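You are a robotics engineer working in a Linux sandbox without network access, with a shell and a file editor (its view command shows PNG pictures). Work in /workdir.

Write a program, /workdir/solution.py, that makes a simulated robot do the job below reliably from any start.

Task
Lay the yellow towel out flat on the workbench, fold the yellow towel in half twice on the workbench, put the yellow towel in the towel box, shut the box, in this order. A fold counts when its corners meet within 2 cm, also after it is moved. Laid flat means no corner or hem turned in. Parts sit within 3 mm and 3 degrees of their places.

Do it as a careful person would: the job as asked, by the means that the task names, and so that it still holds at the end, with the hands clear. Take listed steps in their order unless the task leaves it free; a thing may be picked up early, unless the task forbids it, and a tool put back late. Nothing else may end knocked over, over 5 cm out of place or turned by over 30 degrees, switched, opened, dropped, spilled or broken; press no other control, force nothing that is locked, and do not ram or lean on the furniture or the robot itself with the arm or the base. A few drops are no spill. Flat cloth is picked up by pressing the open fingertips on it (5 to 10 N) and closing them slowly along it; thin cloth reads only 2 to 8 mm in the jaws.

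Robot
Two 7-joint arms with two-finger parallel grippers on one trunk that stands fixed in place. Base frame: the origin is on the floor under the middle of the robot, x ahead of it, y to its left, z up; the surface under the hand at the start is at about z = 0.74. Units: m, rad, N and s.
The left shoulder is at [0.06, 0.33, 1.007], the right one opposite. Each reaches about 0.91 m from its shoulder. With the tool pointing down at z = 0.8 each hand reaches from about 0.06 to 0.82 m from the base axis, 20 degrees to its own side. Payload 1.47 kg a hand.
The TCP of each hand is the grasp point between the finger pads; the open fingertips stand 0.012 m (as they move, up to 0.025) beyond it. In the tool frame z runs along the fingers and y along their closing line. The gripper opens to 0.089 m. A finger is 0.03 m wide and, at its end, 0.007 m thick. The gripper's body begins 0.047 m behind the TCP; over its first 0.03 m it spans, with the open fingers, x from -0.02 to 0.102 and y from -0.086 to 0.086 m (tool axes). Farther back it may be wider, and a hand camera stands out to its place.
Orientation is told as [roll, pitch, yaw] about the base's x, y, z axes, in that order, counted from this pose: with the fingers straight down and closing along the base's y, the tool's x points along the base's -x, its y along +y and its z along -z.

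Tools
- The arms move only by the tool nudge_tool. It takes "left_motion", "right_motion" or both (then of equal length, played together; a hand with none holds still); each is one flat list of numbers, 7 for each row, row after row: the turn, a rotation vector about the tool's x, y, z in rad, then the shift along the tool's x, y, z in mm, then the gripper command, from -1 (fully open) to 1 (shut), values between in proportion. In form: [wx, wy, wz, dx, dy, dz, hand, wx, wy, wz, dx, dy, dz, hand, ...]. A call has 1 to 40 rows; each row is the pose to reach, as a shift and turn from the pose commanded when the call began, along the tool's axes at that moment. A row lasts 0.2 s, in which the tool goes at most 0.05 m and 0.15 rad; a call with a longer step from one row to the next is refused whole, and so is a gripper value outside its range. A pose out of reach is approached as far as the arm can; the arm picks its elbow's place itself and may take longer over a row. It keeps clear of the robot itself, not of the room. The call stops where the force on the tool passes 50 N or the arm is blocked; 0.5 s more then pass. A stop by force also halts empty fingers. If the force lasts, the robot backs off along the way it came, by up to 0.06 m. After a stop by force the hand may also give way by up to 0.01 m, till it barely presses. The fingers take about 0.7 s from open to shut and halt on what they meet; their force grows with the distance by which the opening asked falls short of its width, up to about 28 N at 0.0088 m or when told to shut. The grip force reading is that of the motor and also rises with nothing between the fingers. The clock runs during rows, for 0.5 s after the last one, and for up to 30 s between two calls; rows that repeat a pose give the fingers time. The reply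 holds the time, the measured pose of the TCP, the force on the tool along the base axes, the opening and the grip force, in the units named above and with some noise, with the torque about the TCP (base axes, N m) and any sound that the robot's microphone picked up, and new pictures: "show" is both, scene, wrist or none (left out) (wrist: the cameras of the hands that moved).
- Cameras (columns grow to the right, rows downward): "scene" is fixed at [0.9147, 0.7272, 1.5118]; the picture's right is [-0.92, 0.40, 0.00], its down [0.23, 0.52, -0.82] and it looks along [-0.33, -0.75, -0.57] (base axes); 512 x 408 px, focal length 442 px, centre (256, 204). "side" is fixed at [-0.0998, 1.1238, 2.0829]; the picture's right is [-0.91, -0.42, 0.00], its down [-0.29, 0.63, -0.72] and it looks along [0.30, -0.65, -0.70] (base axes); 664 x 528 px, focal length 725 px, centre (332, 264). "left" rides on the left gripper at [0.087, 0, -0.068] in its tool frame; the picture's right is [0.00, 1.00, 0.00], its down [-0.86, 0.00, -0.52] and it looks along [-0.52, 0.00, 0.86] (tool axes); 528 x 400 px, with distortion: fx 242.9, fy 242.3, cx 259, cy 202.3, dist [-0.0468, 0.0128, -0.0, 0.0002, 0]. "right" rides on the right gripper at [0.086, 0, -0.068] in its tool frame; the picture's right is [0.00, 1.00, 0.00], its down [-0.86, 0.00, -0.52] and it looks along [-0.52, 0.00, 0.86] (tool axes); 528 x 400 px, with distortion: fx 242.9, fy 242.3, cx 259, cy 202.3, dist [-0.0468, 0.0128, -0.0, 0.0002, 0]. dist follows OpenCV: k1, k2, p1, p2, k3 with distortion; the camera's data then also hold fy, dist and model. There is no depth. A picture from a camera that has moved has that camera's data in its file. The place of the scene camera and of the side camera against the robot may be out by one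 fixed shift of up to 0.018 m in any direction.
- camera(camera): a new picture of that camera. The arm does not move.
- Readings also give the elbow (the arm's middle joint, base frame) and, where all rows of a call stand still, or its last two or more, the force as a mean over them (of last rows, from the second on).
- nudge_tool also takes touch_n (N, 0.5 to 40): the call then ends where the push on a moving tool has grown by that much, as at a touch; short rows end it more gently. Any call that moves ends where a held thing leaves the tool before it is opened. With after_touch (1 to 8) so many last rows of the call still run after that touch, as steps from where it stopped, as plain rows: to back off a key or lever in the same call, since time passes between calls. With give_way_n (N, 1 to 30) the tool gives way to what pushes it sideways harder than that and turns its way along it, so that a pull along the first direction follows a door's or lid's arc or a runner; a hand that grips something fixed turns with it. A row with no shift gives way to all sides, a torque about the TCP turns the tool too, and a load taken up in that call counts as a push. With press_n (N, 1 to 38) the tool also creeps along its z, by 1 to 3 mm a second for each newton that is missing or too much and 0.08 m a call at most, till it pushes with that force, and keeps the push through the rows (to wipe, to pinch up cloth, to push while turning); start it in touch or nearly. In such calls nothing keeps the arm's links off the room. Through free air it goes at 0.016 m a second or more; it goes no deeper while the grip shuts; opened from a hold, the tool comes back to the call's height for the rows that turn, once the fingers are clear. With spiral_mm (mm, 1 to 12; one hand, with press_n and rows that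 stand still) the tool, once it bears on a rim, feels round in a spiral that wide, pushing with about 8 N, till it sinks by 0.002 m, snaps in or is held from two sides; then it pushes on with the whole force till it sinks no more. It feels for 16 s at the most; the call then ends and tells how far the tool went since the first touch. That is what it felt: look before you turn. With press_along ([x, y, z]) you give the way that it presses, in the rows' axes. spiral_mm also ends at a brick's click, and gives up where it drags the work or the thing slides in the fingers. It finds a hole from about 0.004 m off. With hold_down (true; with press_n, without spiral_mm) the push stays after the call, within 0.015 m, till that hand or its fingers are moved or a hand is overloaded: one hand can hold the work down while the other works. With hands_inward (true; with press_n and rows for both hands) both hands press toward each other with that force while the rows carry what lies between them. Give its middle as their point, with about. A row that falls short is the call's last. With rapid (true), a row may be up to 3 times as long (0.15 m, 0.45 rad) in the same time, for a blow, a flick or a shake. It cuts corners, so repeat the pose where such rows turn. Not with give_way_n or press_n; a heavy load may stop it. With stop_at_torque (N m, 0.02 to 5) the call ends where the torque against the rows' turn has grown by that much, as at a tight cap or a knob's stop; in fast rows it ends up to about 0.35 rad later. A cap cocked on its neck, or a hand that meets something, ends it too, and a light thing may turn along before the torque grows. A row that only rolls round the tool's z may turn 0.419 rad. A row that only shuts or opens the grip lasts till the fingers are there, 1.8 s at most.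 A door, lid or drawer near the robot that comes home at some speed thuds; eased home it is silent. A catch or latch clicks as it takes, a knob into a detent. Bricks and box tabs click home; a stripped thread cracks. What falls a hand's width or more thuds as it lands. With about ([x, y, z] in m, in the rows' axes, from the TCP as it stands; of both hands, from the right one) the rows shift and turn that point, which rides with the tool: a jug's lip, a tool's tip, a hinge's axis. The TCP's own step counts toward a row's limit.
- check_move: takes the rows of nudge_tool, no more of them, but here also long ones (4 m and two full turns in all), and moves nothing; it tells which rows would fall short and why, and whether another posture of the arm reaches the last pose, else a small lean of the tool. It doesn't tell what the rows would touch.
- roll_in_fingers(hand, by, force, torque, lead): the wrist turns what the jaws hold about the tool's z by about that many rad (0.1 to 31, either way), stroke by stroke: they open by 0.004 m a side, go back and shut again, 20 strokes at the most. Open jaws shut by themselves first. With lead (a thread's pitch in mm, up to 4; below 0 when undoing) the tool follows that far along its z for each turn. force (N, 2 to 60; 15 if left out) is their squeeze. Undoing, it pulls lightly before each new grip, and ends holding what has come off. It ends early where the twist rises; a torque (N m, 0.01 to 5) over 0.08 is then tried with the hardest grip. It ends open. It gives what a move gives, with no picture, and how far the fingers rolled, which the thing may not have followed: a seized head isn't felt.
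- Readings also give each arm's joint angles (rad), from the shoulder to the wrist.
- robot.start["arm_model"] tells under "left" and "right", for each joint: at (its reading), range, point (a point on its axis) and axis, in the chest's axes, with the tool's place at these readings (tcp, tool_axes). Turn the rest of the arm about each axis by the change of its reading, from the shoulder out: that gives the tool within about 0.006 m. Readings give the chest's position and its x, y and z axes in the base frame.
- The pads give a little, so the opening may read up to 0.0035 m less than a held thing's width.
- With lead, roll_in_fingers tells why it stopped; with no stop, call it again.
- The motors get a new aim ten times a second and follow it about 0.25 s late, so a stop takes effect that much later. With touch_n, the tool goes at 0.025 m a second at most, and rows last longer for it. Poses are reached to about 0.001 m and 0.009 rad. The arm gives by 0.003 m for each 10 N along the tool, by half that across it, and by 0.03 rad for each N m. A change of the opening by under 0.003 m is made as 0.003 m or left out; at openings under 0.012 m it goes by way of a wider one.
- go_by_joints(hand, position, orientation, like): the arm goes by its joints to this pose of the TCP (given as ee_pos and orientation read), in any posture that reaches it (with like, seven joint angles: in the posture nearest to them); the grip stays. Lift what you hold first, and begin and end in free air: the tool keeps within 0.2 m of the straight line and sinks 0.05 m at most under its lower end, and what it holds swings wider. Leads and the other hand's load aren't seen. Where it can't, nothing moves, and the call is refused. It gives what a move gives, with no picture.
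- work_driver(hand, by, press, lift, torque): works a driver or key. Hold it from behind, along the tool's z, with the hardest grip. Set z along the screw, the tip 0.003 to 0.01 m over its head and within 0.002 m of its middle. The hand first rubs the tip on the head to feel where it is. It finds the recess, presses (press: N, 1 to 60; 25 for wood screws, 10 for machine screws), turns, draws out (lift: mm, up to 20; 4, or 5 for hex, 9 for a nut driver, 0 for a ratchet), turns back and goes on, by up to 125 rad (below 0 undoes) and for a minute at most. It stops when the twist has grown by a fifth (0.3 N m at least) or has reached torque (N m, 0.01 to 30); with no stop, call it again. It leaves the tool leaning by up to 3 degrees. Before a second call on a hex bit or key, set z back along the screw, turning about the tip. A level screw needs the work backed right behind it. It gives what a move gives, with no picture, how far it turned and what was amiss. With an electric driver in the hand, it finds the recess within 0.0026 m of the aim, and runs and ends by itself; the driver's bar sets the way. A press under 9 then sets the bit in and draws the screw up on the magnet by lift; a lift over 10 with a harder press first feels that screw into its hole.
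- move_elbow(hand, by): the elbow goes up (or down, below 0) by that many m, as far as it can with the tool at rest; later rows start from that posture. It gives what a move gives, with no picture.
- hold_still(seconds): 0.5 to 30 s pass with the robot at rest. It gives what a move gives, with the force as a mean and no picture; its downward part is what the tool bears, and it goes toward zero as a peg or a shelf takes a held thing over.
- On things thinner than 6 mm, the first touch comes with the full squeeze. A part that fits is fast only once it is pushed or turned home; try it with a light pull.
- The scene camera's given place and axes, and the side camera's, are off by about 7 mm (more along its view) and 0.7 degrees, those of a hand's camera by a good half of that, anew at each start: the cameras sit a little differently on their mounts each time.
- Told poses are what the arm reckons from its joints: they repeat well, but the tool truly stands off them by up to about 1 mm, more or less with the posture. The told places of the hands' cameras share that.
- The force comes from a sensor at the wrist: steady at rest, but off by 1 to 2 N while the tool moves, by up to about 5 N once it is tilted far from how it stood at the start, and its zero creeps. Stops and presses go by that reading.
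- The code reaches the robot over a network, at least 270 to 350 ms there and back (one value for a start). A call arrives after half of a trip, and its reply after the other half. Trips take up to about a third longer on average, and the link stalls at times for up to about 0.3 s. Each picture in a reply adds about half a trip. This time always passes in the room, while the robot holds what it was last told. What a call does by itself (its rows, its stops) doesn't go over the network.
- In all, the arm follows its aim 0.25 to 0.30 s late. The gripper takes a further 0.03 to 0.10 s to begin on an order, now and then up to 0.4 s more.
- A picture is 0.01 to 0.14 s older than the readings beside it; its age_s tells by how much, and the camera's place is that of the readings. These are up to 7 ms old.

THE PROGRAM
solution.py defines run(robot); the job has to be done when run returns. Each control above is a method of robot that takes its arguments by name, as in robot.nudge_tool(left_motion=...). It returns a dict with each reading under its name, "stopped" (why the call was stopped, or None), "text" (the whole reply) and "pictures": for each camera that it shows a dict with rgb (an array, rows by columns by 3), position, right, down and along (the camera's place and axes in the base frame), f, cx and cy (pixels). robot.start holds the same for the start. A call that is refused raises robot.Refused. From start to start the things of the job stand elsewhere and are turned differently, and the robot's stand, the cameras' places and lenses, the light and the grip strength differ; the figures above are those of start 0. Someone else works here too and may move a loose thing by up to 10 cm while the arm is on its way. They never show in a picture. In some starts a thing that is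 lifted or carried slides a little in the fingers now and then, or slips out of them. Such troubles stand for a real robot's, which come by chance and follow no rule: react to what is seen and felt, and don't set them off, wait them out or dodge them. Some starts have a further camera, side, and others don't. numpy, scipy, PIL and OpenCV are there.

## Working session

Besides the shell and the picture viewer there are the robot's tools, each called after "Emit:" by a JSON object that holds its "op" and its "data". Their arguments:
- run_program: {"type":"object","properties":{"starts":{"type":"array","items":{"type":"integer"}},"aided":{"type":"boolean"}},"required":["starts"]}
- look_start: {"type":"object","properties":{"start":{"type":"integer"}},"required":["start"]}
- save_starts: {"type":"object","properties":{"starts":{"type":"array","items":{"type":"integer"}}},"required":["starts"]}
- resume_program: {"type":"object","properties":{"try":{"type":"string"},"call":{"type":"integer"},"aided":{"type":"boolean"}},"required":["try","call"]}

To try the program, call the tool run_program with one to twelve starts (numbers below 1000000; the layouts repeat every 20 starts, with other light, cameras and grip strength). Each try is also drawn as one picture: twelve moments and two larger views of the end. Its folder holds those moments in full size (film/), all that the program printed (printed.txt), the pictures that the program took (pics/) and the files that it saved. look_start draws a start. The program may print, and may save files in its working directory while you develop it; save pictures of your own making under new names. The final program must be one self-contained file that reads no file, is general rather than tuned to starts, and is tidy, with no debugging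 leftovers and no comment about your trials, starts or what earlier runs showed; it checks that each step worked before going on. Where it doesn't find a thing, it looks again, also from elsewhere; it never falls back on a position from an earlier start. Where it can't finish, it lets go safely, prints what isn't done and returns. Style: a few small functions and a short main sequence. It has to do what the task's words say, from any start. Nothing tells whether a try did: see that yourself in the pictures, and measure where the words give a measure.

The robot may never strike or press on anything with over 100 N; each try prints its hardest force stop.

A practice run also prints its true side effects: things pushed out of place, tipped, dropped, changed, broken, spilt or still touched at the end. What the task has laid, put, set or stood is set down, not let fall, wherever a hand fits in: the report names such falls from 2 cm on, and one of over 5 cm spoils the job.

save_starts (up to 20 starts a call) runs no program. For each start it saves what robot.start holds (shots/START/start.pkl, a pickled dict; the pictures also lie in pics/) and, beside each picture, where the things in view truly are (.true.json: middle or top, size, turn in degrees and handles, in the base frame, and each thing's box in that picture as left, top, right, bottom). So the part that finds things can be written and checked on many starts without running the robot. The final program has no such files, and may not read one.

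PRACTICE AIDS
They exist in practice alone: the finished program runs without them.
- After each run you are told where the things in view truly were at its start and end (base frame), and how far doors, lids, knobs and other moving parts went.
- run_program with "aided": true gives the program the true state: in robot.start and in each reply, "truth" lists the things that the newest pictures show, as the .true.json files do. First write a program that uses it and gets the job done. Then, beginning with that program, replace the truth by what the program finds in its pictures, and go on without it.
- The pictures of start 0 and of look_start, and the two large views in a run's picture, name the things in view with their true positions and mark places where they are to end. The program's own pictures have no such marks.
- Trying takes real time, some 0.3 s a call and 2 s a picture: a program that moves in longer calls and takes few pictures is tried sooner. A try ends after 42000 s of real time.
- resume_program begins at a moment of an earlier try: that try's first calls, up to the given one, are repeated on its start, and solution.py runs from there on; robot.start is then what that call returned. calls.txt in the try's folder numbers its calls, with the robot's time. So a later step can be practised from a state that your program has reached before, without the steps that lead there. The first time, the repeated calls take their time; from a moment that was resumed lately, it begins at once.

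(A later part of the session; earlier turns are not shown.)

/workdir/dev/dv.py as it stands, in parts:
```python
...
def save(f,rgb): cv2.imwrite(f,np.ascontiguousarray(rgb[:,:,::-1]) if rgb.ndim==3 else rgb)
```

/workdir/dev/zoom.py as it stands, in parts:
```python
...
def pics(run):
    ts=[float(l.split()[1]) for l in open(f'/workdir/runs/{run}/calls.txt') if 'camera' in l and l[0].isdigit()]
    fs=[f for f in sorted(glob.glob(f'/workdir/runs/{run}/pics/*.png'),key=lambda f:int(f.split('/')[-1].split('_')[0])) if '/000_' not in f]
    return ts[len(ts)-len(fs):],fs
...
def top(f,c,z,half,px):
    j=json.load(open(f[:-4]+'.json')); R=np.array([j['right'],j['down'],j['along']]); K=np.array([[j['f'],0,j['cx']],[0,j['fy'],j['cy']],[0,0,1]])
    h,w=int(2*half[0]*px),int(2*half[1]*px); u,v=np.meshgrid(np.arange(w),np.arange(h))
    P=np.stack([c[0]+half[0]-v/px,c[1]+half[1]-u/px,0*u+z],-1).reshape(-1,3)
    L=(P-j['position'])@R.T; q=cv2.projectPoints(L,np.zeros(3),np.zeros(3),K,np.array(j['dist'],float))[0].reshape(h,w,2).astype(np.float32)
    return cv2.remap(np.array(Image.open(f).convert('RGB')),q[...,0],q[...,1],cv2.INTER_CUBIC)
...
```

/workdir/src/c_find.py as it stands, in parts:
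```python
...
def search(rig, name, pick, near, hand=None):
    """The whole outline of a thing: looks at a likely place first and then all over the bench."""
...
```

```bash
cd /workdir && cat dev/dbg.py dev/m10.py dev/cyc.py dev/mk2.sh dev/wid.py dev/zoom.py; ls runs | tail -30
```

```text
import time
np.set_printoptions(precision=4, suppress=True, linewidth=200)
_log = open('log.txt', 'w', buffering=1); _print = print
def print(*a, **k): _print(*a, file=_log, **k)
_Rig = Rig
class Rig(_Rig):
    def __init__(s, robot):
        s.truth = {}; s.t0 = time.time(); s.note(robot.start); s.elbow = 0
        _Rig.__init__(s, robot)
    def note(s, r):
        for t in r.get('truth') or []: s.truth[t['name']] = t
    def play(s, paths, **kw):
        try: return _Rig.play(s, paths, **kw)
        finally:
            s.elbow = min(s.elbow, s.reply['right_elbow'][1])
            extra = [l for l in s.reply['text'].split('\n') if not l.startswith(('time_s', 'left_', 'right_', 'chest')) and 'joints allow' not in l and 'as much as was asked' not in l]
            if extra: print('   !!', s.reply['time_s'], ' | '.join(extra)); s.say('after')
    def swing(s, hand, goal):
        print('   swing', hand, goal); _Rig.swing(s, hand, goal); s.say('swung', [hand])
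    def look(s, cam):
        r = s.robot.camera(camera=cam); s.note(r)
        if cam in HANDS:
            d = np.array(r[cam + '_ee_pos']) - s.reply[cam + '_ee_pos'] if cam + '_ee_pos' in r else A(0, 0, 0)
            if np.linalg.norm(d) > 0.0007: print('   settle', d)
        return View(r['pictures'][cam], s.mount.get(cam, np.zeros(6)))
    def say(s, tag, hands=HANDS):
        r = s.reply; f = lambda v, n=3: str(np.round(v, n).tolist()).replace(' ', '')
        print(f"[{tag}] t={r['time_s']} wall={time.time()-s.t0:.0f} elb={s.elbow:.2f}", *[f"| {h[0]} {f(r[h+'_ee_pos'])} w={r[h+'_grip_width']} j={f(r[h+'_joint angles'],1)}" for h in hands])
    def towel(s, cam=None):
        if cam: s.look(cam)
        t = s.truth.get('yellow towel')
        if not t: return
        C = np.array(t['own_corners'])
        print('    true', str(t['own_corners']).replace(' ', ''), 'top', t['top_z'], 'open', t['lies_open'], *([] if np.ptp(C[:, :2], axis=0).max() < 0.07 else [[round(1000 * np.linalg.norm(C[a] - C[b])) for a, b in ((0, 1), (2, 3), (1, 2), (3, 0), (0, 2), (1, 3))]]),
              *([] if np.ptp(C[:, :2], axis=0).max() >= 0.07 else ['REL', str(np.round(1000 * (C[np.argsort(C[:, 2])] - C[np.argmin(C[:, 2])])[1:]).astype(int).tolist()).replace(' ', ''), 'MAX', round(1000 * max(np.linalg.norm((a - b)[:2]) for a in C for b in C))])); return t
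A = vec; PI = np.pi
def _wrap(name, after):
    f = globals().get(name)
    if f is None: return
    def g(*a, **k):
        r = f(*a, **k); after(r, *a, **k); return r
    globals()[name] = g
def _before(name, before):
    f = globals().get(name)
    if f is None: return
    def g(*a, **k):
        before(*a, **k); return f(*a, **k)
    globals()[name] = g
_wrap('find_towel', lambda p, rig, *a: (rig.say('towel', []), print(f'    seen a={p.area/TOWEL.prod():.3f} size={p.size} mid={p.middle} clear={p.clear.mean():.2f}', *[f'({c.tip[0]:.3f},{c.tip[1]:.3f})f{c.flaw:.1f}{_which(rig, c.tip)}' for c in corners_of(p.outline)]), rig.towel()))
for _n, _t in (('find_lid', 'towel box lid'), ('find_box', 'towel box')):
    _wrap(_n, lambda p, rig, *a, _n=_n, _t=_t: print('   ', _n[5:], p, 'true', {k: v for k, v in rig.truth.get(_t, {}).items() if k in ('centre', 'top', 'yaw', 'tilt')}))
def _which(rig, xy):
    t = rig.truth.get('yellow towel')
    if not t: return ''
    d = np.linalg.norm(np.array(t['own_corners'])[:, :2] - xy, axis=1); return f'c{np.argmin(d)}@{1000*d.min():.0f}'
_before('spread', lambda rig, site, l, r: print('== spread', *[f'({c.tip[0]:.2f},{c.tip[1]:.2f})f{c.flaw:.1f} {_which(rig, c.tip)}' for c in (l, r)], f'len {np.linalg.norm(l.tip - r.tip):.3f}'))
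_before('trail', lambda rig, site, hand, xy, yaw, gap, *a: print('== trail', hand, 'heap' if gap > .05 else 'tip', np.round(xy, 2), _which(rig, xy)))
_wrap('fit_mount', lambda r, *a: print('    mount', *r))
_wrap('rectangle_of', lambda r, *a: print('    quad', str(np.round(r, 3).tolist()).replace(' ', '')))
_wrap('pinch', lambda r, rig, spots, *a: rig.say('pinched', list(spots)))
_wrap('edge_pinch', lambda r, rig, *a, **k: rig.say('edge pinched', ['right']))
_wrap('carry', lambda r, rig, ways, *a, **k: rig.say('carried' + (' taut' if r else ''), list(ways)))
_before('recover', lambda rig, *a: rig.say('RECOVER'))
for _n in ('fold_lengthwise', 'fold_across', 'stow', 'shift_lid', 'shut_box', 'free_box'): _before(_n, lambda *a, _n=_n, **k: print('==', _n))
_wrap('lid_in_hand', lambda r, rig, *a: print('    in hand', r, 'tcp', rig.measured('right')[0], 'F', rig.force('right'), {k: v for k, v in rig.truth.get('towel box lid', {}).items() if k in ('centre', 'yaw', 'tilt')}))
_wrap('is_stowed', lambda r, rig, *a: (print('== stowed', r), rig.towel()))
_wrap('make_room', lambda r, rig, site: print('    site', site.near, site.right, site.left, site.middle))

F = lambda v: str(np.round(1000 * np.array(v)).astype(int).tolist()).replace(' ', '')
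def corners(rig, tag, ident=False):
    t = rig.truth.get('yellow towel')
    if not t: return
    C = np.array(t['own_corners'])
    if ident or not hasattr(rig, 'ids'): rig.ids = [np.argmax(C[:, :2] @ w) for w in ((-1, 1), (-1, -1), (1, -1), (1, 1))]
    C = C[rig.ids]
    if tag == 'flat':
        ac = unit((C[0] + C[3] - C[1] - C[2])[:2])
        print('@flat shear', F([(C[0] - C[3])[:2] @ ac, (C[1] - C[2])[:2] @ ac]), 'z', F(C[:, 2] - .743), 'yaw', round(np.degrees(np.arctan2(*ac)), 1), 'open', t['lies_open'], 'top', F(t['top_z'] - .746)); return
    if tag.startswith('box'): C = np.column_stack([-C[:, 1], C[:, 0], C[:, 2]])
    rel = ['A2', F(C[0] - C[3])] + (['B2-B1', F(C[1] - C[2])] if np.linalg.norm(C[2] - C[3]) > 0.15 else ['B2', F(C[1] - C[3]), 'B1', F(C[2] - C[3]), 'MAX', F(max(np.linalg.norm((a - b)[:2]) for a in C for b in C))])
    print(f'@{tag:6s}', *rel, 'zA1', F(C[3, 2] - .743), 'top', F(t['top_z'] - .746), f't={rig.reply["time_s"]:.0f}')
_before('smooth_corners', lambda rig, *a: corners(rig, 'flat', True))
_before('fold_lengthwise', lambda rig, *a: corners(rig, 'flat', True))
_find = find_towel
def find_towel(rig, near, hand=None, layers=1):
    p = _find(rig, near, hand, layers)
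    if layers > 1: corners(rig, f'fold{layers // 2}'); print('@  size', F(p.size), f'fill {p.area / p.size.prod():.3f}')
    return p
_wrap('scoop', lambda r, rig, ways: print('@  jaws', F([rig.gap(h) for h in ways])))
_before('lay_down', lambda rig, ends, *a: print('@  jaws end', F([rig.gap(h) for h in ends])))
_before('draw_near', lambda *a: print('@draw_near'))
_wrap('bulge_at', lambda r, *a: print('    bulge', F(r)))

_wrap('find_box', lambda r, rig, *a: rig.truth.get('yellow towel') and np.linalg.norm(np.mean(rig.truth['yellow towel']['own_corners'], 0)[:2] - r[:2]) < 0.17 and corners(rig, 'box'))
def _oc(r, rig, box, rough):
    t = rig.truth.get('yellow towel')
    if t:
        fr = np.array([along(box[2]), along(box[2] - np.pi / 2)])
        print('@  corner in box', F(fr @ (r - box[:2])), 'insets', F((r - np.array(t['own_corners'])[rig.ids][[3, 0, 1, 2], :2]) @ fr.T))
_wrap('outer_corner', _oc)
_wrap('outer_corner', lambda r, rig, *a: setattr(rig, 'last_corner', r))
def probes(rig, site):
    box = site.box; a, b = along(box[2]), along(box[2] - PI / 2); c = rig.last_corner
    for name, u, v in (('a', a, b), ('b', b, a)):
        out = []
        for s in (0.04, 0.026, 0.02, 0.014):
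            t = thickness_at(rig, c - s * u - 0.03 * v, u, FLOOR); z = rig.measured('right')[0][2]
            rig.play({'right': [rig.aim['right']] * 5}, press_n=6)
            out.append(f"{F(s)}:{1000 * t:.1f}/{1000 * (t + rig.measured('right')[0][2] - z):.1f}/{rig.force('right')[2]:.1f}")
        print('@  probe', name, *out)
    rig.travel({'right': changed(rig.aim['right'], z=0.9, gap=WIDE)}); rig.look('right'); corners(rig, 'boxend')
_ft = find_towel
class Late(Exception): pass
def find_towel(rig, near, hand=None, layers=1):
    if layers == 1 and rig.reply['time_s'] > LATE: raise Late
    return _ft(rig, near, hand, layers)
LATE = 700
CHOICES = dict(left_in=[4, 8], right_in=[9, 14], hem=[35, 45], grip=[59, 67], hem2=[35, 45])
def run(robot):
    rig = Rig(robot); site = Site(rig); rng = np.random.default_rng(int(robot.start['pictures']['scene']['rgb'].sum()))
    for k in range(6):
        if rig.reply['time_s'] > LATE - 100: break
        for n, c in CHOICES.items(): P[n] = rng.choice(c) / 1000
        print('@cycle', F([P[n] for n in CHOICES])); rig.last_corner = None
        try:
            pack_towel(rig, site); is_stowed(rig, site)
            if rig.last_corner is not None: probes(rig, site)
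        except Trouble as trouble: recover(rig, site, trouble)
        except Late: break
    rig.travel({})
import glob,re,sys
for f in sorted(glob.glob(f'/workdir/runs/{sys.argv[1]}_*/log.txt'),key=lambda f:int(re.search(r'start(\d+)',f)[1])):
    st=re.search(r'start(\d+)',f)[1]; T=open(f).read()
    for c in T.split('@cycle')[1:]:
        L=c.split('\n'); o=[st.rjust(2),L[0].strip()]; seq=''; flat=None
        for l in L[1:]:
            if l.startswith('== spread'): seq+='S'
            elif l.startswith('== trail'): seq+='H' if 'heap' in l else 'T'
            elif l.startswith('Trying'):
                w={'no cloth':'n','slipped':'s','layers':'m','reach':'r','no longer':'f'}; k=[v for a,v in w.items() if a in l]; k=k[0] if k else '?'+l[14:50]
                if flat: o.append('!'+k)
                else: seq+=k
            elif l.startswith('@flat'):
                m=re.match(r'@flat shear (\S+) z (\S+)',l)
                if not flat: o.append(f'n{len(re.findall("[SHT]",seq))}'+''.join(re.findall(r'[sr]|[?]',seq))); o.append(''); flat=len(o)-1
                o[flat]=f'sh{m[1]}'
            elif l.startswith('@fold1'): m=re.match(r'@fold1 +A2 (\S+) B2-B1 (\S+)',l); o.append('F1 '+(re.sub(r',-?\d+\]',']',m[1]+m[2]) if m else '??'))
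            elif l.startswith('@boxend'): o.append('END '+(re.findall(r'MAX (\d+)',l) or ['?'])[0])
            elif l.startswith(('@fold2','@box')): o.append(('F2 ' if 'fold' in l else 'BOX ')+''.join(re.sub(r',-?\d+\]',']',x) for x in re.findall(r'\[.*?\]',l))+' '+(re.findall(r'MAX (\d+)',l) or ['?'])[0])
            elif l.startswith('@  jaws'): o.append(('>' if 'end' in l else 'j')+re.search(r'\[(.*)\]',l)[1])
            elif l.startswith('@draw'): o.append('DRAW')
            elif 'probe' in l: o.append(l.split()[2]+':'+','.join(x.split('/')[1] for x in l.split()[3:]))
        print(' '.join(o).replace(' >','>').replace('][','|').replace('[','').replace(']',''), '' if flat else seq)
#!/bin/sh
cd /workdir; cat src/[a-y]_*.py dev/dbg.py $(for f in "$@"; do echo dev/$f.py; done) > solution.py; python3 -c "import ast;ast.parse(open('solution.py').read())"; date
import glob,re,sys,json,numpy as np
R=[]
for f in sorted(glob.glob(f'/workdir/runs/{sys.argv[1]}_*/log.txt')):
    L=open(f).read().split('\n')
    for i,l in enumerate(L):
        m=re.match(r'@fold1 +A2 (\S+) B2-B1 (\S+)',l)
        if not m: continue
        q=next((json.loads(x.split()[1]) for x in L[i:i+8] if x.startswith('    quad')),None)
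        q0=next((json.loads(x.split()[1]) for x in L[i::-1] if x.startswith('    quad')),None)
        if q is None: continue
        q=np.array(q)*1000; q0=np.array(q0)*1000
        for d,w,w0 in ((json.loads(m[1])[0],np.linalg.norm(q[0]-q[3]),np.linalg.norm(q0[0]-q0[3])),(json.loads(m[2])[0],np.linalg.norm(q[1]-q[2]),np.linalg.norm(q0[1]-q0[2]))): R.append((d,round(w),round(w0)))
print(sorted(R))
import glob,re,sys,json,numpy as np,cv2
from PIL import Image,ImageDraw
def pics(run):
    ts=[float(l.split()[1]) for l in open(f'/workdir/runs/{run}/calls.txt') if 'camera' in l and l[0].isdigit()]
    fs=[f for f in sorted(glob.glob(f'/workdir/runs/{run}/pics/*.png'),key=lambda f:int(f.split('/')[-1].split('_')[0])) if '/000_' not in f]
    return ts[len(ts)-len(fs):],fs
def pic_at(run,t):
    ts,fs=pics(run); return fs[int(np.argmin(np.abs(np.array(ts)-t)))]
def top(f,c,z,half,px):
    j=json.load(open(f[:-4]+'.json')); R=np.array([j['right'],j['down'],j['along']]); K=np.array([[j['f'],0,j['cx']],[0,j['fy'],j['cy']],[0,0,1]])
    h,w=int(2*half[0]*px),int(2*half[1]*px); u,v=np.meshgrid(np.arange(w),np.arange(h))
    P=np.stack([c[0]+half[0]-v/px,c[1]+half[1]-u/px,0*u+z],-1).reshape(-1,3)
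    L=(P-j['position'])@R.T; q=cv2.projectPoints(L,np.zeros(3),np.zeros(3),K,np.array(j['dist'],float))[0].reshape(h,w,2).astype(np.float32)
    return cv2.remap(np.array(Image.open(f).convert('RGB')),q[...,0],q[...,1],cv2.INTER_CUBIC)
def events(run):
    out=[];t=None;C=None
    for l in open(f'/workdir/runs/{run}/log.txt'):
        m=re.match(r'\[towel\] t=(\S+)',l)
        if m:t=float(m[1])
        m=re.match(r'    true (\[\[.*?\]\])',l)
        if m:C=np.array(json.loads(m[1]))
        if l.startswith(('@flat','@fold')): out.append((l.split()[0][1:],t,C,l.strip()))
    return out
if __name__=='__main__':
    rows=[]
    for a in sys.argv[2:]:
        s,k=a.split(':'); run=f'{sys.argv[1]}_start{s}'; E=events(run); i=[n for n,e in enumerate(E) if e[0]=='fold1'][int(k)]
        row=[]
        for e in E[i-1:i+2]:
            C=e[2]; c=C[:,:2].mean(0)
            if e[0]=='flat': c=(C[:,0].min()+.05,c[1]); half=(.085,.235)
            elif e[0]=='fold1': c=(c[0]-.06,c[1]); half=(.085,.235)
            else: c=(c[0]-.06,c[1]-.05); half=(.085,.085)
            im=Image.fromarray(top(pic_at(run,e[1]+.4),c,.75,half,1400)); ImageDraw.Draw(im).text((2,2),a+' '+e[3][1:48],fill=(255,0,0)); row.append(np.array(im))
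        rows.append(np.hstack(row))
    Image.fromarray(np.vstack(rows)).save('/workdir/v/m.png')
040_start12
040_start15
040_start17
040_start18
040_start3
040_start4
040_start5
040_start6
040_start7
041_start17
042_start1
043_start1
044_start17
045_start17
046_start17
047_start1
048_start17
049_start1
050_start22
050_start23
050_start24
050_start26
050_start27
050_start28
050_start29
050_start30
050_start33
050_start34
050_start36
050_start39
```

```bash
cd /workdir && python3 dev/cyc.py 050; grep -h "^@" runs/050_start22/log.txt | head -50
```

```text
22 8,14,35,59,35 n5 sh-3,6 j4,8>4,8 F1 3,-11|-1,14 j8>7 F2 2,-11|-8,-7|-7,-12 14 j13>11 BOX 14,9|3,12|8,15 17 
22 4,9,45,67,45 n5 sh-8,-1 j5,6>5,5 F1 2,-3|3,9 j7>5 F2 3,-2|7,-8|-8,-29 30 j16>13 BOX 1,12|2,8|-7,-12 25 
23 4,14,35,59,35 n7 sh0,9 j5,6>4,4 F1 0,-7|6,12 j9>8 F2 1,-6|-3,-7|-3,-17 17 j18>13 BOX -5,-2|-5,-3|-4,-5 6 
23 4,9,35,59,35 n9 sh-8,2 j3,8>3,5 F1 3,0|5,10 j10>8 F2 3,0|0,-5|-7,-14 17 j16>13 BOX 1,7|1,-4|-9,-8 18 
24 4,9,35,59,35 n19s sh-6,-2 j7,7>6,5 F1 -1,-4|3,10 j10>8 F2 1,-3|3,-7|1,-17 17 j16>14 BOX 4,6|4,2|-2,-2 10 
26 8,14,35,67,35 n4 sh-9,-6 j5,7>5,6 F1 1,-6|1,17 j10>8 F2 1,-5|-1,-14|-2,-13 14 j14>14 BOX -2,-8|-8,-13|-12,-9 15 
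26 4,9,35,67,45 n7?sr sh-7,-5 j6,11>6,12 F1 -1,-5|11,11 j9>8 F2 -1,-5|-3,-7|-8,-22 23 j16>13 BOX -4,9|-13,11|-20,-5 21 a:13.3,12.7,12.1,9.9 b:13.7,13.7,12.8,10.1 END 20 
27 4,14,45,67,35 n3 sh-12,4 j7,6>5,5 F1 3,-4|3,8 j12>10 F2 4,-5|2,-4|1,-16 16 j14>13 BOX 1,31|-3,34|1,35 35 
27 4,14,35,67,45 n9?srr sh0,2 j8,8>7,6 F1 4,-12|3,16 j8>7 F2 3,-12|2,-5|5,-18 19 j18>13 BOX 3,1|-7,10|2,1 13 
28 8,9,45,67,35 n4 sh-11,-2 j4,10>4,8 F1 4,-7|20,17 j8>7 F2 4,-8|0,-20|-19,-27 33 j14>13 BOX -1,22|-3,13|-23,15 27 a:16.9,14.7,10.2,7.1 b:16.6,16.8,15.4,12.8 END 30 
28 8,14,35,67,35 n6 sh-6,-3 j5,7>5,6 F1 7,-5|24,9 j8>7 F2 6,-5|-1,-13|-29,-22 39 j16>12 BOX 2,8|-10,0|-37,-9 43 
29 4,9,45,59,45 n4 sh-12,-5 j6,8>6,8 F1 1,-2|5,11 j9>8 F2 1,-1|4,-6|0,-15 15 j12>10 BOX 1,14|4,12|-5,5 14 
29 4,9,35,67,45 n11?sr?srr sh-3,0 j6,7>5,6 F1 3,0|0,10 j8>7 F2 3,0|0,-3|-2,-10 11 j14>12 BOX 0,6|-8,7|-11,6 13 
30 8,14,35,67,35 n8 sh3,15 j7,6>6,6 F1 15,-15|4,15 j9>8 F2 13,-14|2,-1|0,-10 19 j15>12 BOX 22,-14|9,4|13,4 26 
30 8,9,35,59,45 n6 sh-2,8 j10,7>10,5 F1 4,-8|2,9 j12>8 F2 4,-7|-3,4|1,-15 19 j17>12 BOX 5,-3|-7,8|1,-10 20 
33 8,14,45,67,35 n4 sh-7,-5 j6,7>5,7 F1 6,-12|3,18 j8>7 F2 6,-11|1,-20|4,-19 20 j15>13 BOX 13,-3|6,-13|5,-7 14 
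33 8,14,45,59,45 HTSnSnSnHSnTSSSnSnSnHTS
34 4,14,35,59,35 n4 sh-14,-1 j8,7>7,6 F1 1,-6|5,18 j8>8 F2 3,-6|3,-10|-4,-13 14 j18>14 BOX 1,-6|-1,-7|-12,-9 15 
34 4,9,45,67,45 n5 sh6,15 j7,6>5,5 F1 6,-2|-3,5 j12>9 F2 14,-5|8,1|12,-17 21 j18>13 BOX 17,-2|8,9|12,-8 17 
34 8,14,45,67,45 HTS?stopped in row 6 (left hand): the heSSS
36 8,14,45,59,45 n3 sh1,9 j7,4>5,3 F1 2,-7|14,27 j8>7 F2 3,-7|-5,-12|-15,-13 20 j12>10 BOX 1,13|-10,9|-20,15 25 a:13.5,12.7,12.0,10.1 b:13.7,13.0,9.9,6.9 END 30 
36 4,14,45,67,45 n11?srr?sr sh-19,-14 j11,10>11,4 F1 -2,-3|28,31 j8>7 F2 -2,-2|-1,-26|-20,-14 26 j15>13 BOX -4,5|-6,-16|-30,-1 30 a:13.1,11.6,9.0,8.6 b:13.7,12.8,10.0,9.4 END 28 
39 8,14,45,59,35 n4?sr sh-7,-8 j8,3>7,3 F1 -2,-10|4,26 j9>7 F2 -1,-11|-13,-19|-9,-17 23 j13>12 BOX 17,-3|7,-12|10,-2 17 a:15.6,16.5,14.8,12.4 b:16.6,16.2,15.0,14.3 END 17 
39 8,14,35,67,45 n7 sh-10,7 j4,8>3,6 F1 -9,-2|3,17 j9>7 F2 -9,-1|1,-13|-4,-16 16 j15>13 BOX -9,10|-1,-3|-3,-2 15 
@cycle [8,14,35,59,35]
@flat shear [-4,6] z [12,3,0,0] yaw 0.6 open 1.0 top 9
@flat shear [-3,6] z [10,2,0,0] yaw 0.5 open 1.0 top 7
@  jaws [4,8]
@  jaws end [4,8]
@fold1  A2 [3,-11,6] B2-B1 [-1,14,15] zA1 0 top 16 t=276
@  size [410,146] fill 0.924
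@  jaws [8]
@  jaws end [7]
@fold2  A2 [2,-11,6] B2 [-8,-7,12] B1 [-7,-12,23] MAX 14 zA1 0 top 40 t=306
@  size [210,147] fill 0.916
@  jaws [13]
@  jaws end [11]
@box    A2 [14,9,12] B2 [3,12,19] B1 [8,15,32] MAX 17 zA1 5 top 44 t=342
@cycle [4,9,45,67,45]
@flat shear [-10,0] z [7,0,2,3] yaw -0.0 open 1.0 top 4
@flat shear [-8,-1] z [4,0,2,3] yaw -0.1 open 1.0 top 3
@  jaws [5,6]
@  jaws end [5,5]
@fold1  A2 [2,-3,9] B2-B1 [3,9,12] zA1 0 top 16 t=537
@  size [417,144] fill 0.921
@  jaws [7]
@  jaws end [5]
@fold2  A2 [3,-2,8] B2 [7,-8,11] B1 [-8,-29,23] MAX 30 zA1 0 top 46 t=567
@  size [202,143] fill 0.903
@  jaws [16]
@  jaws end [13]
@box    A2 [1,12,5] B2 [2,8,11] B1 [-7,-12,24] MAX 25 zA1 5 top 38 t=603
```

```bash
cd /workdir && cat dev/reg.py; python3 dev/reg.py 050 2>&1 | head -60; grep -h "corner in box" runs/050_*/log.txt
```

```text
import glob,re,sys,json,numpy as np
R=[]
for run in sys.argv[1:]:
  for f in sorted(glob.glob(f'/workdir/runs/{run}_*/log.txt')):
    for c in open(f).read().split('== fold_lengthwise')[1:]:
        m=re.search(r'@fold1 +A2 (\S+) B2-B1 (\S+)',c)
        if not m or 'Trying' in c[:m.start()]: continue
        q=np.array(json.loads(re.search(r'quad (\S+)',c)[1]))*1000; b=[int(x) for x in re.findall(r'bulge (-?\d+)',c)[:2]]
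        j=json.loads(re.search(r'@  jaws (\S+)',c)[1])
        for k,(n,fa) in enumerate(((0,3),(1,2))): R.append((k,json.loads(m[k+1])[0],b[k],round(np.linalg.norm(q[n]-q[fa])),j[k]))
R=np.array(R)
print([tuple(r) for r in R[np.argsort(R[:,1])].tolist()])
for cols in ([2],[3],[2,3],[0,2,3],[2,3,4]):
    X=np.column_stack([np.ones(len(R)),R[:,cols]-R[:,cols].mean(0)]); w=np.linalg.lstsq(X,R[:,1],rcond=None)[0]; print(cols,w.round(2),(R[:,1]-X@w).std().round(1))
print(R.mean(0),R.std(0))
[(0, -9, -1, 279, 4), (1, -3, 0, 280, 6), (0, -2, -2, 282, 11), (0, -2, -2, 287, 8), (1, -1, -2, 287, 8), (0, -1, -1, 283, 7), (0, -1, -2, 286, 6), (0, 0, 1, 280, 5), (1, 0, -3, 283, 7), (0, 1, -2, 288, 5), (0, 1, -2, 286, 6), (0, 1, -1, 283, 8), (1, 1, -3, 286, 7), (0, 2, -1, 286, 5), (0, 2, 1, 279, 7), (1, 2, -1, 280, 7), (0, 3, -1, 284, 6), (1, 3, -5, 285, 7), (1, 3, -2, 284, 8), (1, 3, 0, 284, 6), (1, 3, 2, 269, 6), (0, 3, 0, 278, 7), (0, 3, -1, 288, 3), (0, 3, -1, 283, 4), (1, 3, -1, 282, 7), (1, 3, 0, 283, 8), (1, 4, -4, 283, 3), (0, 4, -1, 284, 4), (0, 4, -3, 281, 10), (1, 4, 0, 287, 6), (0, 4, -1, 283, 8), (1, 5, 0, 283, 8), (1, 5, -4, 284, 7), (1, 5, -6, 288, 8), (1, 6, -1, 287, 6), (0, 6, -4, 282, 7), (0, 6, -2, 285, 6), (0, 7, -1, 284, 5), (1, 11, -2, 281, 11), (1, 14, -1, 284, 4), (0, 15, 0, 283, 7), (1, 20, -4, 279, 10), (1, 24, -5, 281, 7), (1, 28, -6, 282, 10)]
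[2] [ 4.39 -1.59] 6.1
[3] [ 4.39 -0.19] 6.7
[2, 3] [ 4.39 -1.91 -0.52] 5.8
[0, 2, 3] [ 4.39  2.37 -1.69 -0.45] 5.7
[2, 3, 4] [ 4.39 -1.76 -0.46  0.36] 5.8
[  0.5          4.38636364  -1.70454545 283.09090909   6.72727273] [0.5        6.69876484 1.79113404 3.37651099 1.88732177]
@  corner in box [85,69] insets [[11,6],[2,10],[0,19],[16,26]]
@  corner in box [91,69] insets [[25,4],[3,5],[12,7],[10,27]]
@  corner in box [76,74] insets [[19,12],[6,11],[9,22],[3,32]]
@  corner in box [87,68] insets [[8,5],[3,9],[24,11],[9,35]]
@  corner in box [92,69] insets [[1,21],[4,4],[13,14],[3,11]]
```

```bash
cd /workdir && cat > dev/inbox.py <<'EOF'
import glob,re,sys,json,numpy as np,cv2
sys.path.insert(0,'/workdir/dev')
from zoom import pics,top
from PIL import Image,ImageDraw
ims=[]
for f in sorted(glob.glob(f'/workdir/runs/{sys.argv[1]}_*/log.txt'),key=lambda f:int(re.search(r'start(\d+)',f)[1])):
    run=f.split('/')[-2]; L=open(f).read().split('\n'); ts,fs=pics(run); ts=np.array(ts)
    for i,l in enumerate(L):
        if l.startswith('@box '):
            t=float(re.search(r't=(\d+)',l)[1]); b=next(x for x in L[i::-1] if x.startswith('    box ['))
            c=np.array(re.search(r'\[(.*?)\]',b)[1].split(),float)
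            k=int(np.argmin(np.abs(ts-t-.4)))+int(sys.argv[2]) if len(sys.argv)>2 else 0
            im=Image.fromarray(top(fs[k],c[:2],.775,(.15,.125),1000)); ImageDraw.Draw(im).text((2,2),run[4:]+' '+(re.findall(r'MAX \d+',l) or [''])[0]+f' yaw {np.degrees(c[2]):.0f}',fill=(255,0,0)); ims.append(np.array(im))
n=6
while len(ims)%n: ims.append(ims[0]*0)
Image.fromarray(np.vstack([np.hstack(ims[i:i+n]) for i in range(0,len(ims),n)])).save('/workdir/v/m.png')
EOF
python3 dev/inbox.py 050 0
```

```text
(no output)
```

View /workdir/v/m.png

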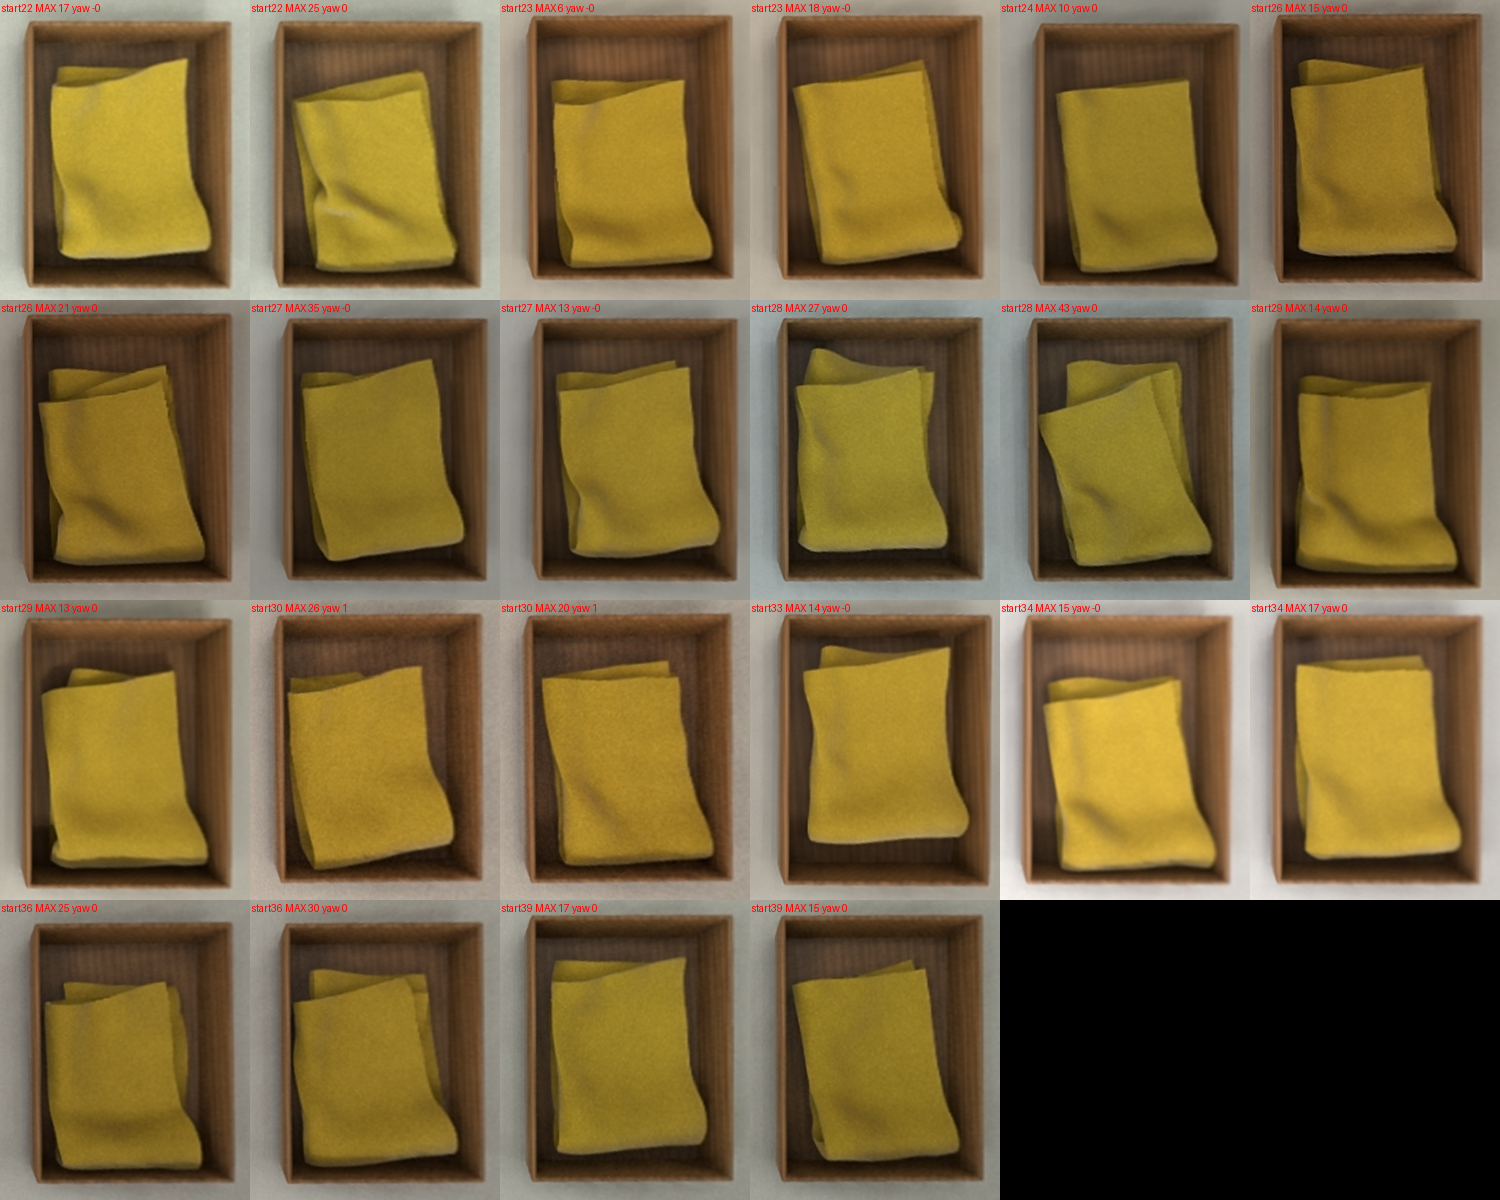

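```bash
cd /workdir && awk '/@cycle/{n++} n==2' runs/050_start33/log.txt | grep -v "^    true\|^\[towel\|carried" | cut -c1-230 | head -60; grep -h "stopped in row" runs/050_*/log.txt | cut -c1-260 | sort | uniq -c | sort -rn | head -12
```

```text
@cycle [8,14,45,59,45]
    site 0.3 -0.44009227 0.07665802 -0.15509226560592648
    seen a=0.294 size=[0.2172 0.1725] mid=[ 0.4166 -0.5418] clear=1.00 (0.524,-0.481)f5.2c2@110 (0.490,-0.453)f5.8c2@142 (0.316,-0.460)f1.4c0@237 (0.321,-0.630)f1.5c0@191 (0.519,-0.610)f1.7c3@6
== trail right heap [ 0.42 -0.54] c0@108
[pinched] t=316.9 wall=1329 elb=-0.59 | r [0.416,-0.543,0.785] w=0.0169 j=[-0.7,0.2,0.1,2.4,-0.1,0.5,-2.1]
    seen a=0.258 size=[0.1916 0.1746] mid=[ 0.3456 -0.2946] clear=1.00 (0.424,-0.201)f0.9c2@135 (0.271,-0.214)f2.7c0@200 (0.260,-0.377)f2.3c0@154 (0.407,-0.371)f6.9c0@16 (0.441,-0.340)f3.9c3@4
== trail right tip [ 0.41 -0.22] c2@119
[pinched] t=339.3 wall=1504 elb=-0.59 | r [0.415,-0.219,0.777] w=0.0044 j=[-0.7,0.1,1.0,2.6,-0.2,0.5,1.0]
    seen a=0.455 size=[0.4011 0.1783] mid=[ 0.4432 -0.15  ] clear=1.00 (0.596,-0.015)f1.7c2@5 (0.501,0.048)f3.6c3@3 (0.437,0.028)f4.5c3@65 (0.300,-0.302)f2.4c1@56 (0.450,-0.284)f1.2c0@26
== spread (0.60,-0.02)f1.7 c2@5 (0.30,-0.30)f2.4 c1@56 len 0.412
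[RECOVER] t=366.0 wall=1625 elb=-0.59 | l [0.582,-0.03,0.769] w=0.0031 j=[0.4,0.8,0.3,1.5,-0.3,0.9,-0.1] | r [0.314,-0.288,0.773] w=0.0 j=[-0.1,-0.3,0.4,3.0,0.3,0.4,-2.4]
Trying again: the fingers found no cloth
    seen a=0.464 size=[0.3831 0.1859] mid=[ 0.4527 -0.1477] clear=1.00 (0.599,-0.017)f3.1c2@2 (0.485,0.051)f3.2c3@4 (0.432,0.030)f3.9c3@55 (0.321,-0.299)f1.2c1@48 (0.448,-0.294)f1.2c0@19
== spread (0.60,-0.02)f3.1 c2@2 (0.32,-0.30)f1.2 c1@48 len 0.396
[RECOVER] t=385.2 wall=1697 elb=-0.59 | l [0.583,-0.03,0.769] w=0.0036 j=[0.4,0.8,0.3,1.5,-0.2,0.9,-0.2] | r [0.332,-0.283,0.78] w=0.0 j=[-0.6,-0.3,0.9,2.9,0.6,0.5,0.3]
Trying again: the fingers found no cloth
    seen a=0.474 size=[0.3766 0.1907] mid=[ 0.4573 -0.1465] clear=1.00 (0.602,-0.013)f2.7c2@2 (0.481,0.052)f3.1c3@5 (0.433,0.032)f3.7c3@53 (0.324,-0.294)f1.4c1@47 (0.444,-0.305)f1.7c0@17
== spread (0.60,-0.01)f2.7 c2@2 (0.32,-0.29)f1.4 c1@47 len 0.395
[RECOVER] t=404.5 wall=1767 elb=-0.59 | l [0.587,-0.026,0.77] w=0.0031 j=[0.4,0.8,0.3,1.5,-0.2,0.9,-0.2] | r [0.336,-0.278,0.776] w=0.0005 j=[-0.7,-0.3,1.0,2.9,0.6,0.5,0.4]
Trying again: the fingers found no cloth
    seen a=0.490 size=[0.378  0.1946] mid=[ 0.4602 -0.1484] clear=1.00 (0.611,-0.016)f2.5c2@3 (0.478,0.052)f3.0c3@4 (0.432,0.032)f3.8c3@50 (0.320,-0.294)f0.9c1@59 (0.447,-0.308)f1.6c0@1
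== trail right heap [ 0.47 -0.12] c3@167
[pinched] t=422.9 wall=1826 elb=-0.59 | r [0.471,-0.118,0.772] w=0.0029 j=[-0.4,0.5,0.9,2.2,-0.6,0.7,-0.7]
    seen a=0.331 size=[0.3143 0.162 ] mid=[ 0.4229 -0.164 ] clear=1.00 (0.534,-0.049)f3.1c2@2 (0.478,-0.015)f2.9c1@51 (0.317,-0.291)f3.5c0@161 (0.474,-0.255)f1.1c0@2
== spread (0.53,-0.05)f3.1 c2@2 (0.32,-0.29)f3.5 c0@161 len 0.325
[RECOVER] t=451.1 wall=1935 elb=-0.59 | l [0.52,-0.067,0.771] w=0.0047 j=[0.4,0.7,0.3,1.6,-0.3,0.8,0.2] | r [0.327,-0.273,0.772] w=0.0 j=[-0.8,-0.4,1.2,2.9,0.8,0.6,0.1]
Trying again: the fingers found no cloth
    seen a=0.336 size=[0.3065 0.1657] mid=[ 0.4232 -0.1651] clear=1.00 (0.537,-0.055)f2.2c2@1 (0.478,-0.019)f3.0c1@52 (0.331,-0.291)f2.4c0@143 (0.470,-0.259)f1.3c0@1
== trail right tip [ 0.52 -0.07] c2@19
   swing right [ 0.52   -0.1551  1.05   -3.1416  0.      0.      0.089 ]
[swung] t=464.0 wall=1976 elb=-0.59 | r [0.52,-0.154,1.049] w=0.0863 j=[0.4,0.0,0.0,1.8,0.0,1.3,0.4]
[pinched] t=471.9 wall=2010 elb=-0.59 | r [0.524,-0.069,0.772] w=0.0031 j=[0.5,0.5,0.0,2.0,-0.0,0.7,1.3]
    seen a=0.419 size=[0.4065 0.1614] mid=[ 0.4435 -0.1321] clear=1.00 (0.571,0.036)f1.1c0@3 (0.408,-0.056)f1.4c3@74 (0.296,-0.264)f3.0c2@64 (0.334,-0.313)f1.8c2@6 (0.639,-0.058)f0.9c1@48
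== spread (0.64,-0.06)f0.9 c1@48 (0.33,-0.31)f1.8 c2@6 len 0.398
[pinched] t=498.6 wall=2114 elb=-0.59 | l [0.618,-0.061,0.772] w=0.0047 j=[0.5,1.0,0.3,1.1,-0.2,1.0,-0.8] | r [0.338,-0.292,0.768] w=0.0047 j=[0.4,-0.2,-0.3,2.9,-0.1,0.4,0.3]
    seen a=0.640 size=[0.3968 0.2601] mid=[ 0.3661 -0.1375] clear=1.00 (0.424,0.087)f2.0c0@4 (0.294,0.048)f1.3c1@117 (0.301,-0.354)f1.4c2@10 (0.544,-0.260)f0.6c3@1
== spread (0.29,0.05)f1.3 c1@117 (0.54,-0.26)f0.6 c3@1 len 0.397
[pinched] t=533.4 wall=2273 elb=-0.59 | l [0.31,0.033,0.772] w=0.0068 j=[0.3,0.2,0.6,2.5,-0.2,0.5,-1.3] | r [0.526,-0.252,0.768] w=0.0052 j=[0.3,0.4,-0.1,2.2,0.1,0.6,2.0]
    seen a=0.771 size=[0.409  0.2856] mid=[ 0.3813 -0.133 ] clear=1.00 (0.432,0.085)f1.7c1@5 (0.314,0.051)f4.9c0@28 (0.296,0.021)f4.3c0@7 (0.296,-0.358)f0.8c3@18 (0.567,-0.275)f1.1c2@2
== spread (0.43,0.09)f1.7 c1@5 (0.57,-0.28)f1.1 c2@2 len 0.385
[RECOVER] t=565.9 wall=2394 elb=-0.59 | l [0.419,0.071,0.775] w=0.0 j=[-0.0,0.3,0.6,2.3,-0.4,0.6,0.2] | r [0.55,-0.265,0.768] w=0.0052 j=[0.3,0.4,-0.2,2.1,0.1,0.6,2.1]
Trying again: the fingers found no cloth
    seen a=0.782 size=[0.4123 0.2799] mid=[ 0.4008 -0.1329] clear=1.00 (0.429,0.085)f1.1c1@5 (0.322,0.044)f4.7c0@24 (0.303,0.015)f4.1c0@11 (0.311,-0.360)f0.6c3@16 (0.577,-0.280)f1.2c2@3
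== spread (0.43,0.08)f1.1 c1@5 (0.58,-0.28)f1.2 c2@3 len 0.394
[RECOVER] t=585.0 wall=2442 elb=-0.59 | l [0.421,0.067,0.775] w=0.0 j=[-0.1,0.4,0.7,2.3,-0.4,0.6,0.6] | r [0.559,-0.27,0.769] w=0.0044 j=[0.3,0.4,-0.2,2.1,0.1,0.6,2.1]
Trying again: the fingers found no cloth
    seen a=0.780 size=[0.4071 0.278 ] mid=[ 0.4156 -0.1415] clear=1.00 (0.428,0.069)f1.8c1@2 (0.310,0.013)f3.8c0@6 (0.325,-0.369)f0.5c3@16 (0.588,-0.283)f1.1c2@3
== spread (0.43,0.07)f1.8 c1@2 (0.59,-0.28)f1.1 c2@3 len 0.386
[RECOVER] t=604.8 wall=2485 elb=-0.59 | l [0.422,0.05,0.775] w=0.0 j=[-0.1,0.4,0.7,2.3,-0.5,0.6,0.7] | r [0.57,-0.273,0.769] w=0.0044 j=[0.3,0.5,-0.2,2.1,0.1,0.6,2.0]
Trying again: the fingers found no cloth
    seen a=0.777 size=[0.4008 0.2776] mid=[ 0.4266 -0.1507] clear=1.00 (0.434,0.044)f2.6c1@4 (0.313,0.007)f3.6c0@7 (0.338,-0.376)f0.5c3@16 (0.601,-0.285)f1.0c2@3
    box [ 0.4175 -0.5357 -0.0059] true {'centre': [0.417, -0.535, 0.767], 'yaw': -90.0, 'tilt': 0}
    lid [0.3424 0.1658 1.5292] true {'centre': [0.344, 0.167, 0.757], 'yaw': 178.0, 'tilt': 0}
== shift_lid
    lid [0.3424 0.1657 1.5292] true {'centre': [0.344, 0.167, 0.757], 'yaw': 178.0, 'tilt': 0}
    lid [0.3423 0.2021 1.5492] true {'centre': [0.344, 0.204, 0.757], 'yaw': 178.0, 'tilt': 0}
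    site 0.3 -0.4399918 0.075082816 -0.15499180197715756
    seen a=0.785 size=[0.4085 0.2774] mid=[ 0.4232 -0.1469] clear=1.00 (0.435,0.068)f0.9c1@2 (0.315,0.008)f3.8c0@5 (0.340,-0.377)f0.6c3@15 (0.603,-0.284)f1.0c2@3
== trail right heap [ 0.44 -0.22] c2@170
[pinched] t=663.3 wall=2589 elb=-0.59 | r [0.446,-0.216,0.77] w=0.0091 j=[0.2,0.2,0.1,2.5,-0.0,0.5,-1.3]
      2 Trying again: stopped in row 12 (right hand): the held thing left the tool; the commanded pose is now the measured one
      1 Trying again: stopped in row 7 (left hand): the held thing left the tool; the commanded pose is now the measured one
      1 Trying again: stopped in row 6 (left hand): the held thing left the tool; the commanded pose is now the measured one
      1 Trying again: stopped in row 4 (left hand): the held thing left the tool; the commanded pose is now the measured one
      1 Trying again: stopped in row 13 (right hand): the held thing left the tool; the commanded pose is now the measured one
      1 Trying again: stopped in row 13 (left hand): the held thing left the tool; the commanded pose is now the measured one
      1 Trying again: stopped in row 11 (left hand): the held thing left the tool; the commanded pose is now the measured one
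      1    !! 629.7 stopped in row 6 (left hand): the held thing left the tool; the commanded pose is now the measured one
      1    !! 516.7 stopped in row 11 (left hand): the held thing left the tool; the commanded pose is now the measured one
      1    !! 425.5 stopped in row 12 (right hand): the held thing left the tool; the commanded pose is now the measured one
      1    !! 396.9 stopped in row 7 (left hand): the held thing left the tool; the commanded pose is now the measured one
      1    !! 395.2 stopped in row 4 (left hand): the held thing left the tool; the commanded pose is now the measured one
```

```bash
cd /workdir && python3 dev/wid.py 050; python3 dev/wid.py 040; grep -h "probe" runs/050_*/log.txt | cut -c1-150 | head -4; ls runs/040_start12; grep -n "def scooping" -A6 runs/040_start12/*.py | head -12; grep -n "scooping(point" runs/040_start12/*.py
```

```text
[(-9, 140, 279), (-3, 137, 280), (-2, 135, 282), (-2, 140, 287), (-1, 136, 283), (-1, 138, 286), (-1, 138, 287), (0, 139, 280), (0, 139, 283), (1, 135, 283), (1, 137, 286), (1, 138, 286), (1, 138, 288), (2, 134, 280), (2, 138, 286), (2, 140, 279), (3, 135, 288), (3, 136, 269), (3, 136, 284), (3, 136, 284), (3, 138, 285), (3, 141, 283), (3, 142, 278), (3, 142, 282), (3, 142, 284), (3, 143, 283), (4, 136, 283), (4, 136, 284), (4, 137, 287), (4, 139, 281), (4, 139, 283), (5, 138, 288), (5, 140, 284), (5, 142, 283), (6, 137, 285), (6, 137, 287), (6, 138, 282), (7, 142, 284), (11, 149, 281), (14, 148, 284), (15, 144, 283), (20, 148, 279), (24, 148, 281), (28, 150, 282)]
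[(-26, 153, 284), (-23, 150, 284), (-22, 147, 284), (-19, 148, 283), (-18, 151, 285), (-17, 147, 286), (-16, 148, 283), (-15, 147, 282), (-14, 141, 283), (-13, 142, 287), (-11, 139, 280), (-8, 141, 285), (-4, 136, 280), (-4, 136, 282), (-3, 139, 280), (-3, 139, 287), (-3, 141, 279), (-2, 136, 284), (-2, 137, 283), (-2, 140, 287), (-2, 141, 276), (-1, 138, 281), (-1, 138, 284), (-1, 141, 286), (-1, 142, 277), (0, 134, 283), (0, 136, 282), (0, 136, 284), (0, 140, 282), (1, 135, 283), (1, 136, 286), (1, 145, 282), (2, 138, 279), (2, 138, 279), (2, 141, 284), (2, 143, 273), (2, 144, 285), (3, 139, 282), (3, 143, 283), (4, 139, 282), (4, 140, 276), (4, 140, 285), (4, 144, 281), (5, 147, 286), (6, 141, 284), (6, 142, 279), (7, 149, 286), (8, 146, 284), (8, 147, 280), (9, 146, 284), (11, 152, 281), (15, 149, 288)]
@  probe a 40:15.9/13.3/5.6 26:14.9/12.7/6.0 20:13.7/12.1/5.0 14:11.6/9.9/5.6
@  probe b 40:16.0/13.7/5.4 26:15.5/13.7/4.9 20:14.7/12.8/5.5 14:12.9/10.1/5.5
@  probe a 40:18.6/16.9/5.2 26:16.6/14.7/4.9 20:12.8/10.2/5.5 14:8.9/7.1/5.9
@  probe b 40:18.8/16.6/5.0 26:18.5/16.8/4.8 20:17.1/15.4/5.7 14:15.6/12.8/5.4
calls.txt
film
film.png
log.txt
pics
printed.txt
solution.py
790:def scooping(edge, inward, yaw, depth, layers):
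791-    """The poses in which the inner finger pins the layers while the outer one gathers them from the bench."""
792-    height = layers * PRESSED
793-    return [finger_at(edge + depth * inward, 0.85 * height, yaw, gap, inward, min(0.48, np.arcsin((height - 0.001) / (gap + FINGER))))
794-            for gap in np.linspace(depth + 0.006, 0.011 + 0.0037 * layers, 8)]
795-
796-
831:        ways[hand] = scooping(point - bulge * way, way, yaw, depth, layers)
896:    return scooping(point + bulge_at(patch, point, across) * across, -across, yaw_near(-np.pi, across), PACKET_GRIP, 4), across
```

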